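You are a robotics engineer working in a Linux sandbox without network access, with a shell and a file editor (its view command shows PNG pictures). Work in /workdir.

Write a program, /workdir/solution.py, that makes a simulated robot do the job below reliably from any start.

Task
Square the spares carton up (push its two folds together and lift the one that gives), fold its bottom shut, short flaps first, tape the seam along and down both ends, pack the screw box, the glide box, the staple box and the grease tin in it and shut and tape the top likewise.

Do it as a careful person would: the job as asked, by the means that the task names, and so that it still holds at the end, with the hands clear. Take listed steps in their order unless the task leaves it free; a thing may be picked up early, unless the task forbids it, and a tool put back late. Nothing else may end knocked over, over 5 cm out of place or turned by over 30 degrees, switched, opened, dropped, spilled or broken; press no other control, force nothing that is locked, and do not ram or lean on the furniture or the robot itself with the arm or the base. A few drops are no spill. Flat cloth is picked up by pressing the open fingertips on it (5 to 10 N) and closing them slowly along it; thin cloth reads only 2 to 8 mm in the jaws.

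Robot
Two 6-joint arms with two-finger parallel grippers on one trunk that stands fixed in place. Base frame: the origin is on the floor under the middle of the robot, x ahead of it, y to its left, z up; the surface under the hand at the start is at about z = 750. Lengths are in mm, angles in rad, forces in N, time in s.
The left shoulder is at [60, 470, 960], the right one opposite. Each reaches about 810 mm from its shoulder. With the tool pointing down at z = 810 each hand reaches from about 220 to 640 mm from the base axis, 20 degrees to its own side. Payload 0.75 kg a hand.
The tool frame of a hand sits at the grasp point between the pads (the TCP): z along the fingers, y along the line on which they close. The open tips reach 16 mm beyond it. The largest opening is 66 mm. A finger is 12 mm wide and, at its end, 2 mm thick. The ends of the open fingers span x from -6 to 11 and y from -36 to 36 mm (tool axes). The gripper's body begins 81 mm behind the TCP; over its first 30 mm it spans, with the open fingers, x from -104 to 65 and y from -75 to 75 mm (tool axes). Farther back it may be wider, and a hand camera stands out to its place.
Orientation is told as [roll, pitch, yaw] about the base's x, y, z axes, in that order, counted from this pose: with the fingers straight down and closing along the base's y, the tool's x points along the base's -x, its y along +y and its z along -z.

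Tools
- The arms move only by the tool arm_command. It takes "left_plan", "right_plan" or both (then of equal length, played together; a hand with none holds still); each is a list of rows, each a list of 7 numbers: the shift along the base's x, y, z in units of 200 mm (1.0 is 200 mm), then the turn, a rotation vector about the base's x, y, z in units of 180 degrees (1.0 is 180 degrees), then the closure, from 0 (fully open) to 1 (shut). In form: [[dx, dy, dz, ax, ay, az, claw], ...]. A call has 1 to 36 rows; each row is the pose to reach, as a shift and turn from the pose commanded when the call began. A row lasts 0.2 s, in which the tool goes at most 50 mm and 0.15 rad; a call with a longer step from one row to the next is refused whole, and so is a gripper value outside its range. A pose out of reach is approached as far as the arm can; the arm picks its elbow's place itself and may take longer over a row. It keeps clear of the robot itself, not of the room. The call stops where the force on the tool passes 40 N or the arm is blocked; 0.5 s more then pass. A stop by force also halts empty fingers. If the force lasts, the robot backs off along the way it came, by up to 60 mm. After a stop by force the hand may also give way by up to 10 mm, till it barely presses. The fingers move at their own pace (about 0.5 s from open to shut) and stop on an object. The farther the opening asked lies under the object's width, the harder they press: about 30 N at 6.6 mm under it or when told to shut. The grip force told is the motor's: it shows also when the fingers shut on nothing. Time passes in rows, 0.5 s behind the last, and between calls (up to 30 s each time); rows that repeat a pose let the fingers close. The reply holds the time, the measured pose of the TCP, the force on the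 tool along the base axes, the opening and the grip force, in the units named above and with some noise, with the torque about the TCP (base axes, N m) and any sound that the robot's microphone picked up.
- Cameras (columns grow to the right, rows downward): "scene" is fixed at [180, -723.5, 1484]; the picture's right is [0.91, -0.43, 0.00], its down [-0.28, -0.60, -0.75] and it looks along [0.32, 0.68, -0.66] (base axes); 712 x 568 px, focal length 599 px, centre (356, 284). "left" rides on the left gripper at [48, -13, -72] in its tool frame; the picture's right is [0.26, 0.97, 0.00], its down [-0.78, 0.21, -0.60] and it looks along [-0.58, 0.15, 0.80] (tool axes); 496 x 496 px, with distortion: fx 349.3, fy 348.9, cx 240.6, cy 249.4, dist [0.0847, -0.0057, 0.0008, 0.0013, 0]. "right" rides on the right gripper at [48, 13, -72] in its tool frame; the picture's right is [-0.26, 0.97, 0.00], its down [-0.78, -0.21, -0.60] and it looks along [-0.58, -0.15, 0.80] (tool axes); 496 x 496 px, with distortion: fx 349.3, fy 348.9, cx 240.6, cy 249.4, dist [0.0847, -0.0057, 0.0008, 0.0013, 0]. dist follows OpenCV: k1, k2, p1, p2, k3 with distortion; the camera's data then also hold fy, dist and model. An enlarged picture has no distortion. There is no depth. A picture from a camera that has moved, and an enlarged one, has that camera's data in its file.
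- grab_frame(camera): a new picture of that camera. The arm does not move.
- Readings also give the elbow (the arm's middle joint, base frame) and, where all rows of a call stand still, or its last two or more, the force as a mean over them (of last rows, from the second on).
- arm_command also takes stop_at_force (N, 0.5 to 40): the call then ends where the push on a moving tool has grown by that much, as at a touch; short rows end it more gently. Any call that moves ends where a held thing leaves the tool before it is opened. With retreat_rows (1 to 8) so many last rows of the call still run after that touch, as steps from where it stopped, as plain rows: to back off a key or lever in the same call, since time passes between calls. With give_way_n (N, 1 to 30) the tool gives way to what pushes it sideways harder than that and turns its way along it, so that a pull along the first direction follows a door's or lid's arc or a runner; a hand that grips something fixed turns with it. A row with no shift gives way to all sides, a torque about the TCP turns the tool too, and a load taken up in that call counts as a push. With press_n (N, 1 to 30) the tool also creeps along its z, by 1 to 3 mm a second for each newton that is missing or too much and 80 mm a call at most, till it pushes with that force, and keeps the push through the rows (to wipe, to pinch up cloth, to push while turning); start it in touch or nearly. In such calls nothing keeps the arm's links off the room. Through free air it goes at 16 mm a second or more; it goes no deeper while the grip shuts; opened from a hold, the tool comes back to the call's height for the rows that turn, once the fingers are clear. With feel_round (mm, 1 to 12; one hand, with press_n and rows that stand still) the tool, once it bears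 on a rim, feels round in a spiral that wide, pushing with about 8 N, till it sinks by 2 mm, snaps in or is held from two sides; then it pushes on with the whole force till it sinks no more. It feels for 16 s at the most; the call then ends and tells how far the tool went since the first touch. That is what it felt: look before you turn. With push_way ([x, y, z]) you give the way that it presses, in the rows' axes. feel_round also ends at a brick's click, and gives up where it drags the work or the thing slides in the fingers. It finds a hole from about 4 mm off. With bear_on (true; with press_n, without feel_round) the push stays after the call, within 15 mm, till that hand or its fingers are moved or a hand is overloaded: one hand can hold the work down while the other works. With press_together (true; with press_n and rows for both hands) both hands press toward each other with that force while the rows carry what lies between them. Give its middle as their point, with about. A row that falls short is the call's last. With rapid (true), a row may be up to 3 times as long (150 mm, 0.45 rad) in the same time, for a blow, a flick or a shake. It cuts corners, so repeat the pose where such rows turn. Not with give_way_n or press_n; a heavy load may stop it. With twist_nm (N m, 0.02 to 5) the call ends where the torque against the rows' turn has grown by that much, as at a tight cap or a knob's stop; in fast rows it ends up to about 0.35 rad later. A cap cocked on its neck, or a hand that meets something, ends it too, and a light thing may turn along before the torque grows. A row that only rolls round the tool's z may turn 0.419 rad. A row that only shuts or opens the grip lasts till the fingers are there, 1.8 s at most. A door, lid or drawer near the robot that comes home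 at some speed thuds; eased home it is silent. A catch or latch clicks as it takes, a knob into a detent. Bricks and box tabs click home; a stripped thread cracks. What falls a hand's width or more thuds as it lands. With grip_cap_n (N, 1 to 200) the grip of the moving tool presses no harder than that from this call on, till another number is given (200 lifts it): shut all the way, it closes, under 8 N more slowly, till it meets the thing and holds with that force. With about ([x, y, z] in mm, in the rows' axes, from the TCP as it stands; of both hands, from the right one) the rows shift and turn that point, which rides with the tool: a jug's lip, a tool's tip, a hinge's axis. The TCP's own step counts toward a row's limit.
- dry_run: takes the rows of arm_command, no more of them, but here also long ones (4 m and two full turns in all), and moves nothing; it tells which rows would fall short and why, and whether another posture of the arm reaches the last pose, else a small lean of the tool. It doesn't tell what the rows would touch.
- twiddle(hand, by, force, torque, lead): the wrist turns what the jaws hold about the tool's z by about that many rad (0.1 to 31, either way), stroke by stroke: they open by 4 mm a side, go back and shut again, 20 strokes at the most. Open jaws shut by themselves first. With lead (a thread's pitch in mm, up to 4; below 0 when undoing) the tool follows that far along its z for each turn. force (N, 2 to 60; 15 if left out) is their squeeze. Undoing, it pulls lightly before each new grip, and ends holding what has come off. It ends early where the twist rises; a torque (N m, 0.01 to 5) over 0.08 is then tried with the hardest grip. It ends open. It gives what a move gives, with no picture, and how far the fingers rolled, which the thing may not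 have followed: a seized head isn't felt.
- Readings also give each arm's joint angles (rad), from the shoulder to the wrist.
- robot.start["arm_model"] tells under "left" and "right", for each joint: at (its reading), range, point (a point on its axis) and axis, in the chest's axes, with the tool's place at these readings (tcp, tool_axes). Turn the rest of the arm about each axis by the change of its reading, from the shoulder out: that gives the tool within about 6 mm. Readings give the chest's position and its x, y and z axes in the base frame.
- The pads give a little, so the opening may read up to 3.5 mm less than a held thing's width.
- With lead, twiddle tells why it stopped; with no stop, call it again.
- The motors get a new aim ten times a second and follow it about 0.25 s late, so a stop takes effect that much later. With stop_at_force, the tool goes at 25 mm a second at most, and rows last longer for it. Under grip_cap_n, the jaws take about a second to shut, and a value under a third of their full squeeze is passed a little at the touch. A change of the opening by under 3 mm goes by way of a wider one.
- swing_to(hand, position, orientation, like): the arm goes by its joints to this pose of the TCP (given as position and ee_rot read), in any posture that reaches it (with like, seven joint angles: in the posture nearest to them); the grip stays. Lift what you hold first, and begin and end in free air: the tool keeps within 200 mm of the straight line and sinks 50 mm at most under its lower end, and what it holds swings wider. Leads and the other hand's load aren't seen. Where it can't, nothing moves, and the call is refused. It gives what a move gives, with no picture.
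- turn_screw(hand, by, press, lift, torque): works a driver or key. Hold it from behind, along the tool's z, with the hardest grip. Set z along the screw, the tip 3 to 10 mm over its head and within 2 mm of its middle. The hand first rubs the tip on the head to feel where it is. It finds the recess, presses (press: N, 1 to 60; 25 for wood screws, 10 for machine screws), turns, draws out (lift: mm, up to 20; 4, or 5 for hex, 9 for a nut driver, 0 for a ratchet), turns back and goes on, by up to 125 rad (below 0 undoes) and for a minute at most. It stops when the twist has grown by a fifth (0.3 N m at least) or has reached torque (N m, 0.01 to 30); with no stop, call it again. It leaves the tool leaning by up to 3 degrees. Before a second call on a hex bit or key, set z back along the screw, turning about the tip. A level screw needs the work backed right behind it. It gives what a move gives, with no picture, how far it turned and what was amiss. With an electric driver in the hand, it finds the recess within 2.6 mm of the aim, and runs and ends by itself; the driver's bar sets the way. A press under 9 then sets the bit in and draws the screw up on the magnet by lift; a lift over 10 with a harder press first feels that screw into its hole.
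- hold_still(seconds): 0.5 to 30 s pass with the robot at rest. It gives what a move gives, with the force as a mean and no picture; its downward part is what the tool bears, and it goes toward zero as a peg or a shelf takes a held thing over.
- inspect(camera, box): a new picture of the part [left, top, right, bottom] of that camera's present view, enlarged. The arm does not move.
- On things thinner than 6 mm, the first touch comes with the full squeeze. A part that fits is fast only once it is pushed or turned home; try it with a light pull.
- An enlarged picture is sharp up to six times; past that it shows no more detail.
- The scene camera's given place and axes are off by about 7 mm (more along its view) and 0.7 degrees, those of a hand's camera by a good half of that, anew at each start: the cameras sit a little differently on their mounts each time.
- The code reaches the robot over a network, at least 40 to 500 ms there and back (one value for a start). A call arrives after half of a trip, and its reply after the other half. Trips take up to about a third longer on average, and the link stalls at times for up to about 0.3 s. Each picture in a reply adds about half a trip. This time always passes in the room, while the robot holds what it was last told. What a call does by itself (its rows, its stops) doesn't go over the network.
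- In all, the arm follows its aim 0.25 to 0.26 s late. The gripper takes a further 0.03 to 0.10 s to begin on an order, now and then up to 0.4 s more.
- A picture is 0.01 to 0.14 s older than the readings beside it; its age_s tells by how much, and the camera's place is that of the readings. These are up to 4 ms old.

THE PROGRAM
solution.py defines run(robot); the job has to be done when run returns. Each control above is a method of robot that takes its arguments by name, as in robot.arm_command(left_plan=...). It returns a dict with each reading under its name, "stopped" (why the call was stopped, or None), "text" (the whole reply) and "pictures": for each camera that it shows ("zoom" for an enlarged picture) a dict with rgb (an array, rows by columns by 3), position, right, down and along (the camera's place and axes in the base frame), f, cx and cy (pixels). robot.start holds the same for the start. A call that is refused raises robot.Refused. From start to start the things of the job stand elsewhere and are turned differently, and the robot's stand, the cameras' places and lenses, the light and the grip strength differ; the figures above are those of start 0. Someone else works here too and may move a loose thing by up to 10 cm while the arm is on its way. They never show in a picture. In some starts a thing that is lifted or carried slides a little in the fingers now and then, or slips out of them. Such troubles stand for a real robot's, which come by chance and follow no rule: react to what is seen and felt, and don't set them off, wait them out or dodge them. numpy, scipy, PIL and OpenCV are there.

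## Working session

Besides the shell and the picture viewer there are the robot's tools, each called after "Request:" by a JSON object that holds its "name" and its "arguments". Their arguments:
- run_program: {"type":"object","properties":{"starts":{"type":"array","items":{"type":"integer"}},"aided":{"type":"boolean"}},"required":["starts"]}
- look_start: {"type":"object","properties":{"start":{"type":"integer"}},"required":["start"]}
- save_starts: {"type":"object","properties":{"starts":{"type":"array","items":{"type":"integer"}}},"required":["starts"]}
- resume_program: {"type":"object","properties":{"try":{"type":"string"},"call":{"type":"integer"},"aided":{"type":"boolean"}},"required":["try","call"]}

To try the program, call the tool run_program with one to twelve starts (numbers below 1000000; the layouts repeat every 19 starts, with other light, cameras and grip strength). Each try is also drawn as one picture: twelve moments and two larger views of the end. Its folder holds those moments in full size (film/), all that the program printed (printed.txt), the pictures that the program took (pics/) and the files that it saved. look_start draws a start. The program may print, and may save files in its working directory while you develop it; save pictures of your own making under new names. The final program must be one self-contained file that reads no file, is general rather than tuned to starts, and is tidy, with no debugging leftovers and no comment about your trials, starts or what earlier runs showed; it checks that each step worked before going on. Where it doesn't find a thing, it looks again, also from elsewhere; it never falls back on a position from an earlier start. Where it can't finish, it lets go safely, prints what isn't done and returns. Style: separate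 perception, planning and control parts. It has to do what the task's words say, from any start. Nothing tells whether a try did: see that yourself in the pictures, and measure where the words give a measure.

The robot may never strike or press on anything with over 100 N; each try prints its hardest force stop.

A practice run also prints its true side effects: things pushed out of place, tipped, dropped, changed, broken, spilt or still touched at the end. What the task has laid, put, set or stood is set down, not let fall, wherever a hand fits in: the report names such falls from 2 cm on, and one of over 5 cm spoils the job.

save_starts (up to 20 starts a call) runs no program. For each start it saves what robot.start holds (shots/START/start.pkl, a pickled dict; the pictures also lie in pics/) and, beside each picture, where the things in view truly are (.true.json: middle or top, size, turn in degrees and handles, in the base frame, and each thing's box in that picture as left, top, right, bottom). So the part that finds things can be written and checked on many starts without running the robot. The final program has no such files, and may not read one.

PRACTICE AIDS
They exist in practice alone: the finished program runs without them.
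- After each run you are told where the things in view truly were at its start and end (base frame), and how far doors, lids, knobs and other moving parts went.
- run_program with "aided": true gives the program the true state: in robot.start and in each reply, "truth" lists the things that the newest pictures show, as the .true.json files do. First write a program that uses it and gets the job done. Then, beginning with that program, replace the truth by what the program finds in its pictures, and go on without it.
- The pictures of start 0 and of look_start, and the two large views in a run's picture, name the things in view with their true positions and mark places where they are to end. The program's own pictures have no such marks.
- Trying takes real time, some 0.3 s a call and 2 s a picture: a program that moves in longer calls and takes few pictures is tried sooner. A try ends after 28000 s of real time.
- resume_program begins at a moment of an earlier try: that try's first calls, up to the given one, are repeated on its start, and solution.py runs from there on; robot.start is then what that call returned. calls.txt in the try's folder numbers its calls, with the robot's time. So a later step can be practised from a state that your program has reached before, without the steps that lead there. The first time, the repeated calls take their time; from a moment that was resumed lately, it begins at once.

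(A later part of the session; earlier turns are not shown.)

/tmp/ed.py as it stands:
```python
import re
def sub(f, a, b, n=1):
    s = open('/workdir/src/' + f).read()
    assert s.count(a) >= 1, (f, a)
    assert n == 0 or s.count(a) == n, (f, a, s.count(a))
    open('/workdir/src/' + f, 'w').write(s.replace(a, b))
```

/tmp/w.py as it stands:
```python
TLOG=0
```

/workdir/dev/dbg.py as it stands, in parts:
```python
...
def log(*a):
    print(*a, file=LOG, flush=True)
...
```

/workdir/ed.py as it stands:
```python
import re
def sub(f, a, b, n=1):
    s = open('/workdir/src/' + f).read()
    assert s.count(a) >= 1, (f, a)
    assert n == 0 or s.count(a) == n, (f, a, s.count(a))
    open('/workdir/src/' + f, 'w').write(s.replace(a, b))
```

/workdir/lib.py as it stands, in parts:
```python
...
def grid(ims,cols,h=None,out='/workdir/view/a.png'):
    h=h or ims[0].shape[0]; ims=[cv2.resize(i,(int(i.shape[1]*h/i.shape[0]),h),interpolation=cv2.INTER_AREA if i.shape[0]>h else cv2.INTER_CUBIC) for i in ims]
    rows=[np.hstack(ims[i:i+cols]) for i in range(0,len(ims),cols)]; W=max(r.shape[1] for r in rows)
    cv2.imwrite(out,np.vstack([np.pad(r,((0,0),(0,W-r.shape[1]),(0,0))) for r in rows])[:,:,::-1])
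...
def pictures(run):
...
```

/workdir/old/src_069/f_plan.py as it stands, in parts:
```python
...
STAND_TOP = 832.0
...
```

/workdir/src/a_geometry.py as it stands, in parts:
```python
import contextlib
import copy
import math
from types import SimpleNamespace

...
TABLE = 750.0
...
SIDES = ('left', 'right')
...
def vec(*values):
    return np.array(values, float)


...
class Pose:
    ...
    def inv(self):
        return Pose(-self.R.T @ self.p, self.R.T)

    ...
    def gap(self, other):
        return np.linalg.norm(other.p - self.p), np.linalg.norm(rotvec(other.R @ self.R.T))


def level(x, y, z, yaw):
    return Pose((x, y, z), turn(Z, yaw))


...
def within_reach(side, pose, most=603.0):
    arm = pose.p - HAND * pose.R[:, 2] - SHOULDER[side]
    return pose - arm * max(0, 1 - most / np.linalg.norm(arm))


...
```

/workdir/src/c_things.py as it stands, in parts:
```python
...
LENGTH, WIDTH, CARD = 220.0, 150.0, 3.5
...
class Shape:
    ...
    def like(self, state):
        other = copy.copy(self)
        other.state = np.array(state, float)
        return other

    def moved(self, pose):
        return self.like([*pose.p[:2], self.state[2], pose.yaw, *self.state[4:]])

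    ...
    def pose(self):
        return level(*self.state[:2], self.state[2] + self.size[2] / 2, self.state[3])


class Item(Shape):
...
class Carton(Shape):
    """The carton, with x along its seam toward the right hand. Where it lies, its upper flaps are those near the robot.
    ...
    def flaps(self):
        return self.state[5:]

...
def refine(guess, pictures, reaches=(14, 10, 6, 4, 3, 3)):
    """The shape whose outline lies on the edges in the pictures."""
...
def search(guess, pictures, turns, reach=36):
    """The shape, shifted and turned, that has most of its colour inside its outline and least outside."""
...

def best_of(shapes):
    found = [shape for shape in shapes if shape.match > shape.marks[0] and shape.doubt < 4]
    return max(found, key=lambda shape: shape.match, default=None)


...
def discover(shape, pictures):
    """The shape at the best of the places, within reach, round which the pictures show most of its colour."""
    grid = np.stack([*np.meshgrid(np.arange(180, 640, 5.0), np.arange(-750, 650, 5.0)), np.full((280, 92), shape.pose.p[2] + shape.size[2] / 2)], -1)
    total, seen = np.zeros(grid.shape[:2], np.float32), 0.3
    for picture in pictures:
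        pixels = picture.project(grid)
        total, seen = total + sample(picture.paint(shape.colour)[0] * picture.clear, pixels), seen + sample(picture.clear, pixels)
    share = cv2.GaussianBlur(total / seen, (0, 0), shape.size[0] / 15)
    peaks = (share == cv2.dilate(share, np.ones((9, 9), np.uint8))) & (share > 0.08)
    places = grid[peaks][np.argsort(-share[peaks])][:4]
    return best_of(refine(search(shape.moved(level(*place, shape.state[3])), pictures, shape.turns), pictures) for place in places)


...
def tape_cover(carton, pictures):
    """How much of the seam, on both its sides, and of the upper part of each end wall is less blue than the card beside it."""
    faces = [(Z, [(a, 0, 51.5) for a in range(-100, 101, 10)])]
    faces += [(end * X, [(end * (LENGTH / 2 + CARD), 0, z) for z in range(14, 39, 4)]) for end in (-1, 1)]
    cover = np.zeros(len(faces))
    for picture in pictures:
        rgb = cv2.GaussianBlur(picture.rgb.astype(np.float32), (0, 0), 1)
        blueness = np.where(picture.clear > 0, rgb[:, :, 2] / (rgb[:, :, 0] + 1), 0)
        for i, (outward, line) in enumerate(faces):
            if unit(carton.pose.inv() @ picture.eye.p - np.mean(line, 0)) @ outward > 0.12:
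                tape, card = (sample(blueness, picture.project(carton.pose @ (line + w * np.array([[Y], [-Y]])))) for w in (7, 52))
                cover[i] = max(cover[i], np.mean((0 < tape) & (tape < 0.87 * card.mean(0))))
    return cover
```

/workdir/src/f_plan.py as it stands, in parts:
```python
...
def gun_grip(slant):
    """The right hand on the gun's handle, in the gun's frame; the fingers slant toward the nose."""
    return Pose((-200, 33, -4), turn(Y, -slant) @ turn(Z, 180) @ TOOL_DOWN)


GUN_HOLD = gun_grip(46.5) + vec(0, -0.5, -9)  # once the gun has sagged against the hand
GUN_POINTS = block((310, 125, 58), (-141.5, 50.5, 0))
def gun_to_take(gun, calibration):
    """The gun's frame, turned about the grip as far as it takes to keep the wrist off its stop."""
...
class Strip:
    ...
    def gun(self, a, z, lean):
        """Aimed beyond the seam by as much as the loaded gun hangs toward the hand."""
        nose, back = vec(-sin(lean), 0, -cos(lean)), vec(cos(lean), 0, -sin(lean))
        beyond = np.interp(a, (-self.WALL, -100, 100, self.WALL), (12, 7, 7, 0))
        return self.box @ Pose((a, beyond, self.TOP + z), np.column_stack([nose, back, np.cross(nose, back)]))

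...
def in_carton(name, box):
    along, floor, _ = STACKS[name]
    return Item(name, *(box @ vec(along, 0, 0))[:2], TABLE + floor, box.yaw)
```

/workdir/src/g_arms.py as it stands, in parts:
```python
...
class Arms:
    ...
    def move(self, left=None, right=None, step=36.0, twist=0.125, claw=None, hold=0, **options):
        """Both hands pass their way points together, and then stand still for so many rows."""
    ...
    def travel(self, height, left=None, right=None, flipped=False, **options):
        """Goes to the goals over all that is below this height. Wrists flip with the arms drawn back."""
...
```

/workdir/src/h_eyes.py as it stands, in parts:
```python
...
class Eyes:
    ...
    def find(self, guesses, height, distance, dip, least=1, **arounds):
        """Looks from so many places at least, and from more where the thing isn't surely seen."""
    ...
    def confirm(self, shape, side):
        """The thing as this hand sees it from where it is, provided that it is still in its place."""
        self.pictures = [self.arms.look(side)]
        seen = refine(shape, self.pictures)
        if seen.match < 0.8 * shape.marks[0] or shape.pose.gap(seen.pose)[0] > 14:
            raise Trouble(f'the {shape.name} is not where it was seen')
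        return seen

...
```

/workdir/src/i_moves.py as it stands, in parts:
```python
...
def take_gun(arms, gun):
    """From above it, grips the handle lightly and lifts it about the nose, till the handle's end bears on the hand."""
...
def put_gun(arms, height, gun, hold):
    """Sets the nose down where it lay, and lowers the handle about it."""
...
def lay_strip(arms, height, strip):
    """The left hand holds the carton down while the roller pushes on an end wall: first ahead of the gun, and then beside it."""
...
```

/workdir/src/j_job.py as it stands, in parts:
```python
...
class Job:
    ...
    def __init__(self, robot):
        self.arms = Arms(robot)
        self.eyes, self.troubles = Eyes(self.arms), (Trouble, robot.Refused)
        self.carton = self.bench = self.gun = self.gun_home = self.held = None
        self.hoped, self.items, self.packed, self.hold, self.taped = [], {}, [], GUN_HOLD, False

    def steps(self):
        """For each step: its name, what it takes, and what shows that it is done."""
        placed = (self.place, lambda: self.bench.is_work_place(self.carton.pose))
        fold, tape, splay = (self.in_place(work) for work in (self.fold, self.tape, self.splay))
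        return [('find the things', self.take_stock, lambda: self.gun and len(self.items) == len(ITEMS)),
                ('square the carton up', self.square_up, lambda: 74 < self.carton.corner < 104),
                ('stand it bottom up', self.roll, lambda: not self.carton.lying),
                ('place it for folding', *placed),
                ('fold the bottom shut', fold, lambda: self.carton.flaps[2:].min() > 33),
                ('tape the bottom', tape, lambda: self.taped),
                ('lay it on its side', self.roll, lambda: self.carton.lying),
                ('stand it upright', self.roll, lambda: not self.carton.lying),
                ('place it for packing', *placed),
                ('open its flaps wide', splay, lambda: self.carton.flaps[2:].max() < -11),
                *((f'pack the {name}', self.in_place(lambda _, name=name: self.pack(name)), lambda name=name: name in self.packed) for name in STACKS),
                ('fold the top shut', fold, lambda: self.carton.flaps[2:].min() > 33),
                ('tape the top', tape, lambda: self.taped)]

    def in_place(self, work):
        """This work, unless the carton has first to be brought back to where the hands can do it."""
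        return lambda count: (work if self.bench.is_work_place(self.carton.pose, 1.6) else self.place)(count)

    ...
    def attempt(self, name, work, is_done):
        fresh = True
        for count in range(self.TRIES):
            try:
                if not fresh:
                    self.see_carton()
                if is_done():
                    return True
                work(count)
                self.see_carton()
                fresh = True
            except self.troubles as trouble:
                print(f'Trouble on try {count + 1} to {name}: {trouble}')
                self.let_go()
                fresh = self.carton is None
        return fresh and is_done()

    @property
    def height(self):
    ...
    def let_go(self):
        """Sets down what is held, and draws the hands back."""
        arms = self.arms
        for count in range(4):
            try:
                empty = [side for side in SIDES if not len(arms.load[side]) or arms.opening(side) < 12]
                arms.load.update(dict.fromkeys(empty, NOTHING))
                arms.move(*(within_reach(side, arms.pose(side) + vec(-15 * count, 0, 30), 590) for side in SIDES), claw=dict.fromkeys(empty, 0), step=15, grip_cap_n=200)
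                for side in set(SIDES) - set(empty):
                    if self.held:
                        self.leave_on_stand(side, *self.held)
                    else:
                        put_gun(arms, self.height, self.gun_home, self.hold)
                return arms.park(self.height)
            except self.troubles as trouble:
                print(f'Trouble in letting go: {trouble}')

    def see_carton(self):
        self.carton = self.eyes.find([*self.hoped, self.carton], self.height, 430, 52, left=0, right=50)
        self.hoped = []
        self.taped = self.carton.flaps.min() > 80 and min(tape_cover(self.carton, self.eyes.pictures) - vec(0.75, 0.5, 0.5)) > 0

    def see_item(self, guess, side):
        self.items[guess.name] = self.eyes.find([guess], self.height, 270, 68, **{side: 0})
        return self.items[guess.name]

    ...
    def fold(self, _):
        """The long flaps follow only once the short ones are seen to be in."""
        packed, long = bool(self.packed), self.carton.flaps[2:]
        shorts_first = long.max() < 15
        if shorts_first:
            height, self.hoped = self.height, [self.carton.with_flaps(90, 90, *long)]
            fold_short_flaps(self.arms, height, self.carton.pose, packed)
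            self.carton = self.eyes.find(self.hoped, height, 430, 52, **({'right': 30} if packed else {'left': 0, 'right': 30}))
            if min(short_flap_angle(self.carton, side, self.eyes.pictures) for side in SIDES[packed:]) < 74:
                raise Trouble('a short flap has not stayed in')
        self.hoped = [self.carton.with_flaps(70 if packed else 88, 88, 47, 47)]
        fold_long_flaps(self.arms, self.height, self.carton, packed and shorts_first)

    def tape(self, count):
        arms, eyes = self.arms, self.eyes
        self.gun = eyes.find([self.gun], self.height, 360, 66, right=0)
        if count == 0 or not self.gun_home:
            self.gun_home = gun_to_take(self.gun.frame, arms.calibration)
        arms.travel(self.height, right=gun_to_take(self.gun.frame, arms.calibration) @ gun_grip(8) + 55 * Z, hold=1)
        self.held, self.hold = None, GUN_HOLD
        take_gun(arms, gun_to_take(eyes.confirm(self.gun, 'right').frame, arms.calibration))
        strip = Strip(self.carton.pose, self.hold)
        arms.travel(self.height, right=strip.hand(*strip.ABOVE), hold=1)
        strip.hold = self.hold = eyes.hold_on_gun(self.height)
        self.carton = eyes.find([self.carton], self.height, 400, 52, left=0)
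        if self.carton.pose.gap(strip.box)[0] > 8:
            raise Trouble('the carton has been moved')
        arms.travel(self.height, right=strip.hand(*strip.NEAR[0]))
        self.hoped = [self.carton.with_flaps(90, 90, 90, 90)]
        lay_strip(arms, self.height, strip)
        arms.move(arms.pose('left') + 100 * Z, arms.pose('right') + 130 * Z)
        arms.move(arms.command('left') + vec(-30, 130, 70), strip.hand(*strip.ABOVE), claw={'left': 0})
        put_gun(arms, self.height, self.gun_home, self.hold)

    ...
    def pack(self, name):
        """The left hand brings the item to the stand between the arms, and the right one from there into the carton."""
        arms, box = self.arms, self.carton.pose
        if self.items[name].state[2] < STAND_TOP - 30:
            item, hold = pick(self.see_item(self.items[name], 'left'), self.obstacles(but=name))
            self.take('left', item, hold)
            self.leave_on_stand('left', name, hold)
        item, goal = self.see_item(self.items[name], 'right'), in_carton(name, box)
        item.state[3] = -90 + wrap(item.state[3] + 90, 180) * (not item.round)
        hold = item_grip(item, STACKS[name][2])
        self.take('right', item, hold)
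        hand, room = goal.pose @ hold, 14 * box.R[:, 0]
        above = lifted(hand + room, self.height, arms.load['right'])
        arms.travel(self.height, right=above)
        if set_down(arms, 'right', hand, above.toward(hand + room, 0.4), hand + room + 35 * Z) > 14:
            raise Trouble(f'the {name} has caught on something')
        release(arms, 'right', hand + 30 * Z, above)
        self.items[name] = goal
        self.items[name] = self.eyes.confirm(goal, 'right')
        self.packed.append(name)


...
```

```bash
cd /workdir; cat src/b_camera.py | sed -n 1,217p
```

```text
# ======================================================================================
# Perception: cameras and their calibration
# ======================================================================================

# For each colour: its hue, by how much that may differ, and its least saturation.
COLOURS = {'card': (33, 11, 0.27), 'orange': (32, 9, 0.56), 'red': (3, 11, 0.33),
           'yellow': (46, 8, 0.38), 'green': (133, 30, 0.24), 'blue': (217, 16, 0.32)}
FINGER_SHAPE = np.array([(x, y, z) for xs, ys, z in (((-4, 10), (-1, 3), 17), ((-23, 30), (-1, 22), -55)) for x in xs for y in ys], float)


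def read_pose(reply, side):
    R = Rotation.from_euler('xyz', reply[side + '_ee_rot']).as_matrix() @ TOOL_DOWN
    return Pose(reply[side + '_position'], R)


def joint_angles(reply, side):
    return np.delete(np.array(reply[side + '_joint angles'], float), 2)


def camera_pose(data):
    """A camera's pose: x right, y down, z along the view."""
    return Pose(data['position'], Rotation.from_matrix(np.column_stack([data['right'], data['down'], data['along']])).as_matrix())


def sample(image, pixels):
    """The image's values at these places, and 0 outside it."""
    places = np.nan_to_num(pixels, nan=-9.0).clip(-9, 9999).astype(np.float32).reshape(-1, 2)
    places = np.resize(places, (len(places) // 1024 + 1, 1024, 2))
    return cv2.remap(image, places, None, cv2.INTER_LINEAR).ravel()[:pixels.size // 2].reshape(pixels.shape[:-1])


def fill(image, corners, value=1):
    cv2.fillConvexPoly(image, np.round(8 * cv2.convexHull(corners.clip(-3e3, 3e3).astype(np.float32))).astype(np.int32), value, shift=3)


def robust_step(slope, gaps, trust, scale, prior, offset, rounds=5):
    """The step that closes most of the gaps, for a state that lies off its prior guess; and how sure the result is."""
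    step = 0 * offset
    for _ in range(rounds):
        weighted = slope.T * trust / (scale ** 2 + 4 * (gaps - slope @ step) ** 2)
        sureness = weighted @ slope + prior
        step = np.linalg.solve(sureness, weighted @ gaps - prior @ offset)
    return step, sureness


class Picture:
    """A hand camera's picture without its distortion. Clear marks where neither a finger nor the frame is."""

    def __init__(self, data, side, joints, opening):
        self.side, self.joints, self.opening = side, joints, opening
        self.focal, self.centre = vec(data['f'], data.get('fy', data['f'])), vec(data['cx'], data['cy']) - 0.5
        lens = np.array([[self.focal[0], 0, self.centre[0]], [0, self.focal[1], self.centre[1]], [0, 0, 1]])
        dist = np.array(data['dist'] if data.get('dist') is not None else np.zeros(5), float)
        self.rgb = cv2.undistort(np.ascontiguousarray(data['rgb'][:, :, :3]), lens, dist)
        self.framed = cv2.undistort(np.ones(self.rgb.shape[:2], np.float32), lens, dist) > 0.99
        self.eye = self.clear = None
        self.cast, self.paints = np.ones(3, np.float32), {}

    def place(self, hand, eye, cast):
        self.eye, self.cast, self.paints = eye, cast, {}
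        clear = self.framed.astype(np.uint8)
        for way in (-1, 1):
            fill(clear, self.project(hand @ ((FINGER_SHAPE + (0, self.opening / 2, 0)) * (1, way, 1)), nearest=3), 0)
        self.clear = cv2.erode(clear, np.ones((7, 7), np.uint8), borderValue=0).astype(np.float32)

    def project(self, points, nearest=None):
        """Pixel places of points in the base frame; NaN for those behind the camera, unless they are to count as nearest."""
        q = (np.asarray(points, float) - self.eye.p) @ self.eye.R
        depth = np.maximum(q[..., 2:], nearest) if nearest else np.where(q[..., 2:] > 10, q[..., 2:], np.nan)
        return q[..., :2] / depth * self.focal + self.centre

    def sight(self, pixels):
        """Directions through these pixels, in the camera's axes."""
        return unit(np.c_[(pixels - self.centre) / self.focal, np.ones(len(pixels))])

    def paint(self, colour):
        """How surely each pixel has this colour, or lies on a label within it, and how much of the colour it has."""
        if colour not in self.paints:
            rgb = cv2.GaussianBlur(self.rgb.astype(np.float32), (0, 0), 0.6) / self.cast
            hue, saturation, value = cv2.split(cv2.cvtColor(rgb, cv2.COLOR_RGB2HSV))
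            wanted, leeway_of_hue, least = COLOURS[colour]
            amount = saturation * value
            right_hue = np.clip(1.5 - np.abs(wrap(hue - wanted)) / (leeway_of_hue + 70 / (amount + 4)), 0, 0.7) / 0.7
            sure = right_hue * np.clip(0.5 + (saturation - least) / 0.12, 0, 1) * np.clip(amount / 4 - 1, 0, 1)
            if colour != 'card':
                patches = cv2.morphologyEx((sure > 0.2).astype(np.uint8), cv2.MORPH_CLOSE, np.ones((5, 5), np.uint8))
                cv2.drawContours(patches, cv2.findContours(patches, cv2.RETR_EXTERNAL, cv2.CHAIN_APPROX_SIMPLE)[0], -1, 1, cv2.FILLED)
                sure = np.maximum(sure, cv2.erode(patches, np.ones((3, 3), np.uint8)))
            self.paints[colour] = sure.astype(np.float32), (amount * right_hue).astype(np.float32)
        return self.paints[colour]


class Calibration:
    """For each arm: the zero errors of its joints, how its shoulder and its camera sit, and that camera's colour cast."""

    SPREAD = np.tile(np.r_[np.radians([1.2, 0.35, 0.35, 3, 2, 4]), 3, 3, 8, np.radians([0.4] * 3), 3, 3, 3, np.radians([0.3, 0.3])], 2)

    def __init__(self, start):
        self.mount = {side: read_pose(start, side).inv() @ camera_pose(start['pictures'][side]) for side in SIDES}
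        self.cast = {side: np.ones(3, np.float32) for side in SIDES}
        self.zero, self.camera, self.shoulder = {}, {}, {}
        self.sureness = np.eye(len(self.SPREAD))
        self.assume(0 * self.SPREAD)

    def assume(self, errors):
        """Takes these errors, which count in spreads."""
        self.errors = errors
        for side, e in zip(SIDES, (errors * self.SPREAD).reshape(2, -1)):
            self.zero[side], self.camera[side] = e[:6], self.mount[side] @ Pose(e[6:9], spin(e[9:12]))
            self.shoulder[side] = Pose(SHOULDER[side] + e[12:15], spin([*e[15:], 0])) @ Pose(-SHOULDER[side])

    def hand(self, side, joints):
        return self.shoulder[side] @ forward(side, joints + self.zero[side])

    def readings(self, side, pose, flipped):
        return wrap(posture(side, self.shoulder[side].inv() @ pose, flipped) - self.zero[side], 2 * math.pi)

    def eye(self, picture):
        return self.hand(picture.side, picture.joints) @ self.camera[picture.side]

    def place(self, picture):
        picture.place(self.hand(picture.side, picture.joints), self.eye(picture), self.cast[picture.side])
        return picture

    @staticmethod
    def _features(picture):
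        grey = cv2.cvtColor(picture.rgb, cv2.COLOR_RGB2GRAY)
        grey = (255 * (grey / 255.0) ** 0.7).astype(np.uint8)
        spots, looks = cv2.SIFT_create(2500, contrastThreshold=0.015).detectAndCompute(grey, picture.clear.astype(np.uint8))
        if looks is None or len(spots) < 2:
            return np.zeros((2, 3)) + Z, np.zeros((2, 128), np.float32)
        return picture.sight(np.array([s.pt for s in spots]) - 0.25), np.sqrt(looks / looks.sum(1, keepdims=True))

    @staticmethod
    def _skew(base, u, v):
        """The angle by which two rays from the ends of a base line miss each other."""
        spread = np.sum(np.cross(base, u) ** 2 + np.cross(base, v) ** 2, -1)
        return np.sum(base * np.cross(u, v), -1) / np.sqrt(spread + 1e-9)

    def _match(self, first, second, features_1, features_2):
        likeness = features_1[1] @ features_2[1].T
        best, back = likeness.argmax(1), likeness.argmax(0)
        distance = np.sqrt(np.maximum(2 + 2 * np.partition(-likeness, 1, axis=1)[:, :2], 0))
        sure = np.flatnonzero((back[best] == np.arange(len(best))) & (distance[:, 0] < 0.78 * distance[:, 1]))
        u, v = features_1[0][sure], features_2[0][best[sure]]
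        skew = self._skew(second.eye.p - first.eye.p, u @ first.eye.R.T, v @ second.eye.R.T)
        near = (np.abs(skew) < 0.1) & (np.linalg.norm(u - v, axis=1) > 0.01)
        u, v = u[near], v[near]
        if len(u) >= 12:
            _, fits = cv2.findEssentialMat(u[:, :2] / u[:, 2:], v[:, :2] / v[:, 2:], np.eye(3), cv2.RANSAC, 0.99, 0.004, 300)
            if fits is not None and fits.sum() >= 10:
                keep = np.flatnonzero(fits)
                keep = keep[::len(keep) // 60 + 1]
                return u[keep], v[keep]
        return u[:0], v[:0]

    def _balance(self, pictures):
        """Takes the dull, dark parts of the pictures for grey."""
        for side in SIDES:
            pixels = np.concatenate([p.rgb[::4, ::4].reshape(-1, 3) for p in pictures if p.side == side]).astype(np.float32)
            grey = pixels[(np.ptp(pixels, axis=1) < 0.22 * pixels.max(1)) & (np.abs(pixels[:, 1] - 65) < 40)].mean(0)
            self.cast[side] = grey / grey[1]

    def fit(self, pictures):
        """Fits the errors to what the pictures have in common."""
        features = [self._features(p) for p in pictures]
        pairs = [(i, j, *self._match(pictures[i], pictures[j], features[i], features[j]))
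                 for i in range(len(pictures)) for j in range(i) if pictures[i].eye.gap(pictures[j].eye)[0] > 25]
        first, second = (np.concatenate([np.full(len(p[2]), p[k]) for p in pairs]) for k in (0, 1))
        u, v = (np.concatenate([p[k] for p in pairs]) for k in (2, 3))

        def misses(x):
            self.assume(x)
            eyes = [self.eye(p) for p in pictures]
            place, axes = np.array([e.p for e in eyes]), np.array([e.R for e in eyes])
            return 350 * self._skew(place[second] - place[first], np.einsum('nij,nj->ni', axes[first], u),
                                    np.einsum('nij,nj->ni', axes[second], v))

        x, unity = 0 * self.SPREAD, np.eye(len(self.SPREAD))
        for scale in np.r_[np.geomspace(12, 0.5, 10), [0.5] * 3]:
            miss = misses(x)
            slope = np.column_stack([(misses(x + 1e-4 * e) - miss) / 1e-4 for e in unity])
            step, self.sureness = robust_step(slope, -miss, 1, 2 * scale, unity, x, 1)
            x = x + step
        self.assume(x)
        self._balance(pictures)
        for picture in pictures:
            self.place(picture)

    def anchor(self, shape, pictures):
        """Corrects the errors till this shape, of known size and height, fits all pictures alike."""
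        parts, errors, n = shape.parts(), self.errors, len(self.errors)
        outlines = [Outline(parts, picture) for picture in pictures]
        gaps, plain = np.concatenate([outline.edges(parts, 6) for outline in outlines], axis=1)

        def places(x):
            self.assume(errors + x[:n])
            moved = shape.like(shape.state + x[n:] * shape.spread).parts()
            for picture in pictures:
                picture.eye = self.eye(picture)
            return np.concatenate([outline.across(moved) for outline in outlines])

        prior = np.eye(n + len(shape.spread))
        here = places(0 * prior[0])
        slope = np.column_stack([(places(1e-3 * e) - here) / 1e-3 for e in prior])
        prior[:n, :n] = self.sureness
        places(robust_step(slope, gaps, plain, 2.0, prior, 0 * prior[0])[0])
        for picture in pictures:
            self.place(picture)

    @property
    def doubt(self):
        """How unsure the hands' places remain, in mm."""
        doubts = (np.sqrt(np.diag(np.linalg.inv(self.sureness))) * self.SPREAD).reshape(2, -1)
        return np.linalg.norm(doubts[:, :5] * [500, 500, 350, 200, 200], axis=1).max()
```

```bash
cd /workdir && cat > /tmp/t.py <<'E'
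from lib import *
im=cv2.imread('runs/082_start49/v03_carry.jpg')[:,:,::-1]
src=np.float32([[174,68],[362,0],[420,140],[250,232]])
M=cv2.getPerspectiveTransform(src,np.float32([[0,0],[900,0],[900,640],[0,640]]))
grid([cv2.warpPerspective(im,M,(1000,660),flags=cv2.INTER_CUBIC)],1)
E
./py /tmp/t.py; ls runs/*/pics/*zoom*.png 2>/dev/null | head
```

```text
runs/047_start16/pics/160_zoom.png
runs/047_start16/pics/164_zoom.png
runs/047_start16/pics/167_zoom.png
runs/047_start16/pics/169_zoom.png
runs/047_start16/pics/171_zoom.png
runs/047_start16/pics/174_zoom.png
runs/047_start16/pics/176_zoom.png
runs/047_start16/pics/178_zoom.png
runs/047_start16/pics/181_zoom.png
runs/047_start16/pics/184_zoom.png
```

View /workdir/view/a.png

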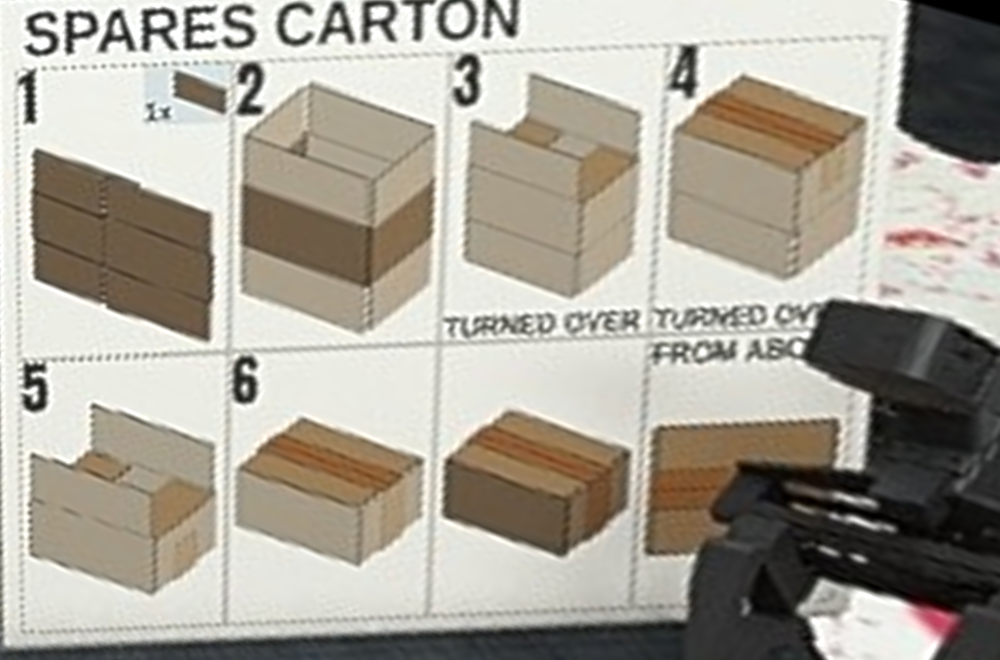

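```bash
cd /workdir && cat > /tmp/e.py <<'E'
from ed import sub
sub('c_things.py','''def best_of(shapes):
    found = [shape for shape in shapes if shape.match > shape.marks[0] and shape.doubt < 4]
''','''def best_of(shapes, margin=0.0):
    found = [shape for shape in shapes if shape.match > shape.marks[0] + margin and shape.doubt < 4]
''',1)
sub('c_things.py','''[:4]
    return best_of(refine(search(shape.moved(level(*place, shape.state[3])), pictures, shape.turns), pictures) for place in places)''','''[:10]
    return best_of([refine(search(shape.moved(level(*place, shape.state[3])), pictures, shape.turns), pictures) for place in places], 0.09)''',1)
sub('c_things.py','for z in range(14, 39, 4)])','for z in range(18, 43, 4)])',1)
sub('j_job.py','''        self.taped = self.carton.flaps.min() > 80 and min(tape_cover(self.carton, self.eyes.pictures) - vec(0.75, 0.5, 0.5)) > 0
''','''        self.cover = min(tape_cover(self.carton, self.eyes.pictures)) if self.carton.flaps.min() > 80 else 0
''',1)
sub('j_job.py','''self.hoped, self.items, self.packed, self.hold, self.taped = [], {}, [], GUN_HOLD, False''','''self.hoped, self.items, self.packed, self.hold, self.cover, self.strips = [], {}, [], GUN_HOLD, 0, 0''',1)
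sub('j_job.py','''        fold, tape, splay = (self.in_place(work) for work in (self.fold, self.tape, self.splay))
''','''        folded = (self.in_place(self.fold), lambda: self.carton.flaps[2:].min() > 33)
        taped = (self.in_place(self.tape), lambda: self.cover > (0.85 if self.strips < 2 else 0.5))
        put_back = ('put the tape gun back', self.put_gun_back, self.gun_is_back)
''',1)
sub('j_job.py','''('fold the bottom shut', fold, lambda: self.carton.flaps[2:].min() > 33),
                ('tape the bottom', tape, lambda: self.taped),''','''('fold the bottom shut', *folded),
                ('tape the bottom', *taped),
                put_back,''',1)
sub('j_job.py','''('open its flaps wide', splay, lambda''','''('open its flaps wide', self.in_place(self.splay), lambda''',1)
sub('j_job.py','''('fold the top shut', fold, lambda: self.carton.flaps[2:].min() > 33),
                ('tape the top', tape, lambda: self.taped)]''','''('fold the top shut', *folded),
                ('tape the top', *taped),
                put_back]''',1)
sub('j_job.py','''                arms.move(*(within_reach(side, arms.pose(side) + vec(-15 * count, 0, 30), 590) for side in SIDES), claw=dict.fromkeys(empty, 0), step=15, grip_cap_n=200)
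''','''                backs = [arms.pose(side) @ Pose(-25 * (side in empty) * Z) + vec(-15 * count, 0, 0) for side in SIDES]
                arms.move(*([within_reach(side, back + rise * Z, 590) for rise in (8, 30)] for side, back in zip(SIDES, backs)),
                          claw=dict.fromkeys(empty, 0), step=15, grip_cap_n=200)
''',1)
sub('j_job.py','''    def tape(self, count):
        arms, eyes = self.arms, self.eyes
        self.gun = eyes.find([self.gun], self.height, 360, 66, right=0)
        if count == 0 or not self.gun_home:
            self.gun_home = gun_to_take(self.gun.frame, arms.calibration)
        arms.travel(self.height, right=gun_to_take(self.gun.frame, arms.calibration) @ gun_grip(8) + 55 * Z, hold=1)
        self.held, self.hold = None, GUN_HOLD
        take_gun(arms, gun_to_take(eyes.confirm(self.gun, 'right').frame, arms.calibration))
        strip''','''    def see_gun(self):
        self.gun = self.eyes.find([self.gun], self.height, 360, 66, right=0)
        return gun_to_take(self.gun.frame, self.arms.calibration)

    def fetch_gun(self, frame):
        self.arms.travel(self.height, right=frame @ gun_grip(8) + 55 * Z, hold=1)
        self.held, self.hold = None, GUN_HOLD
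        take_gun(self.arms, gun_to_take(self.eyes.confirm(self.gun, 'right').frame, self.arms.calibration))

    def gun_is_back(self):
        middles = [frame @ Pose(GUN_POINTS.mean(0)) for frame in (self.see_gun(), self.gun_home)]
        return np.all(np.less(middles[0].gap(middles[1]), (30, 0.25)))

    def put_gun_back(self, _):
        self.fetch_gun(self.see_gun())
        put_gun(self.arms, self.height, self.gun_home, self.hold)

    def tape(self, count):
        arms, eyes, frame = self.arms, self.eyes, self.see_gun()
        if count == 0 or not self.gun_home:
            self.gun_home, self.strips = frame, 0
        self.fetch_gun(frame)
        strip''',1)
sub('j_job.py','''        lay_strip(arms, self.height, strip)
''','''        lay_strip(arms, self.height, strip)
        self.strips += 1
''',1)
sub('j_job.py','''        arms, box = self.arms, self.carton.pose
        if self.items[name].state[2] < STAND_TOP - 30:
''','''        arms, box = self.arms, self.carton.pose
        if is_inside(self.items[name], box) and is_inside(self.see_item(self.items[name], 'right'), box):
            return self.packed.append(name)
        if self.items[name].state[2] < STAND_TOP - 30:
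''',1)
sub('f_plan.py','''    return Item(name, *(box @ vec(along, 0, 0))[:2], TABLE + floor, box.yaw)
''','''    return Item(name, *(box @ vec(along, 0, 0))[:2], TABLE + floor, box.yaw)


def is_inside(item, box):
    return np.all(np.abs(box.inv() @ item.pose.p)[:2] < vec(LENGTH, WIDTH) / 2)
''',1)
E
./py /tmp/e.py && grep -n "attempt" -A18 src/j_job.py | sed -n 22,60p; cat > /tmp/t.py <<'E'
from lib import *
import re
for d in sorted(glob.glob('runs/08[25]_*')):
    run=d.split('/')[1]; P=pictures(run); L=open(d+'/log.txt').read().split('\n'); out=[]
    for i,l in enumerate(L):
        if 'cover' in l:
            m=re.search(r"\[([-\d,]+)\] m=\S+ d=\S+ (\w)(\w).*c=(\d+)",L[i-1]); st=list(map(float,m[1].split(','))); c=Carton(0,0,0,False,m[3]=='c').like(st); k=int(m[4])
            Q=[q for q in P if k-4<q.call<=k][-2:]; c=refine(c,Q); out.append(tape_cover(c,Q).round(2).tolist())
    print(run,out)
E
./py /tmp/t.py
```

```text
65-
66-    @property
67-    def height(self):
082_start39 [[1.0, 1.0, 1.0], [1.0, 1.0, 1.0]]
082_start42 [[1.0, 1.0, 1.0], [1.0, 1.0, 1.0]]
082_start43 [[1.0, 1.0, 1.0], [1.0, 1.0, 1.0]]
082_start45 [[1.0, 1.0, 1.0], [1.0, 1.0, 1.0]]
082_start46 [[1.0, 1.0, 1.0], [1.0, 1.0, 0.79]]
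082_start49 []
085_start38 [[1.0, 1.0, 1.0], [1.0, 1.0, 1.0]]
085_start40 [[1.0, 1.0, 1.0], [1.0, 1.0, 1.0]]
085_start49 [[1.0, 1.0, 1.0], [1.0, 1.0, 1.0]]
085_start50 [[1.0, 1.0, 1.0], [1.0, 1.0, 1.0]]
085_start52 [[1.0, 1.0, 1.0]]
085_start53 [[0.98, 1.0, 0.43], [1.0, 1.0, 1.0], [1.0, 1.0, 1.0]]
085_start54 [[1.0, 1.0, 1.0], [1.0, 1.0, 1.0]]
085_start55 [[1.0, 1.0, 1.0], [1.0, 1.0, 1.0]]
085_start56 [[1.0, 1.0, 1.0], [1.0, 1.0, 1.0]]
```

```bash
cd /workdir && cat > /tmp/e.py <<'E'
from ed import sub
sub('c_things.py','for z in range(18, 43, 4)])','for z in range(16, 41, 4)])',1)
sub('j_job.py','(0.85 if self.strips < 2 else 0.5)','(0.8 if self.strips < 2 else 0.5)',1)
sub('j_job.py','''        for count in range(self.TRIES):
            try:
                if not fresh:
                    self.see_carton()
                if is_done():
                    return True
                work(count)
''','''        for count in itertools.count():
            try:
                if not fresh:
                    self.see_carton()
                done = is_done()
                if done or count >= self.TRIES:
                    return done
                work(count)
''',1)
sub('j_job.py','''                fresh = self.carton is None
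        return fresh and is_done()
''','''                fresh = self.carton is None
                if count >= self.TRIES:
                    return False
''',1)
sub('a_geometry.py','import copy\n','import copy\nimport itertools\n',1)
sub('j_job.py','''        self.held, self.hold = None, GUN_HOLD
        take_gun(self.arms, gun_to_take(self.eyes.confirm(self.gun, 'right').frame, self.arms.calibration))
''','''        frame = gun_to_take(self.eyes.confirm(self.gun, 'right').frame, self.arms.calibration)
        self.held, self.hold, self.gun_home = None, GUN_HOLD, self.gun_home or frame
        take_gun(self.arms, frame)
''',1)
sub('j_job.py','''    def fetch_gun(self, frame):
        self.arms.travel(self.height, right=frame @ gun_grip(8)''','''    def fetch_gun(self):
        self.arms.travel(self.height, right=self.see_gun() @ gun_grip(8)''',1)
sub('j_job.py','self.fetch_gun(self.see_gun())','self.fetch_gun()',1)
sub('j_job.py','''    def tape(self, count):
        arms, eyes, frame = self.arms, self.eyes, self.see_gun()
        if count == 0 or not self.gun_home:
            self.gun_home, self.strips = frame, 0
        self.fetch_gun(frame)
''','''    def tape(self, _):
        arms, eyes = self.arms, self.eyes
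        self.fetch_gun()
''',1)
sub('j_job.py','''        shorts_first = long.max() < 15
''','''        shorts_first, self.strips, self.gun_home = long.max() < 15, 0, None
''',1)
E
./py /tmp/e.py; sed -n 1,30p src/a_geometry.py; ./b.sh dev/spy.py /tmp/w.py && echo built
```

```text
import contextlib
import copy
import itertools
import math
from types import SimpleNamespace

import cv2
import numpy as np
from scipy.spatial.transform import Rotation

# ======================================================================================
# Geometry. Lengths are in mm; angles are in degrees, but for joints and rotation vectors.
# ======================================================================================

X, Y, Z = np.eye(3)
TABLE = 750.0
TOOL_DOWN = np.diag([-1.0, 1.0, -1.0])
SIDES = ('left', 'right')
END = {'left': -1, 'right': 1}


class Trouble(Exception):
    """A step has not worked."""


class Slip(Trouble):
    """A held thing has left the fingers."""


def vec(*values):
built
```

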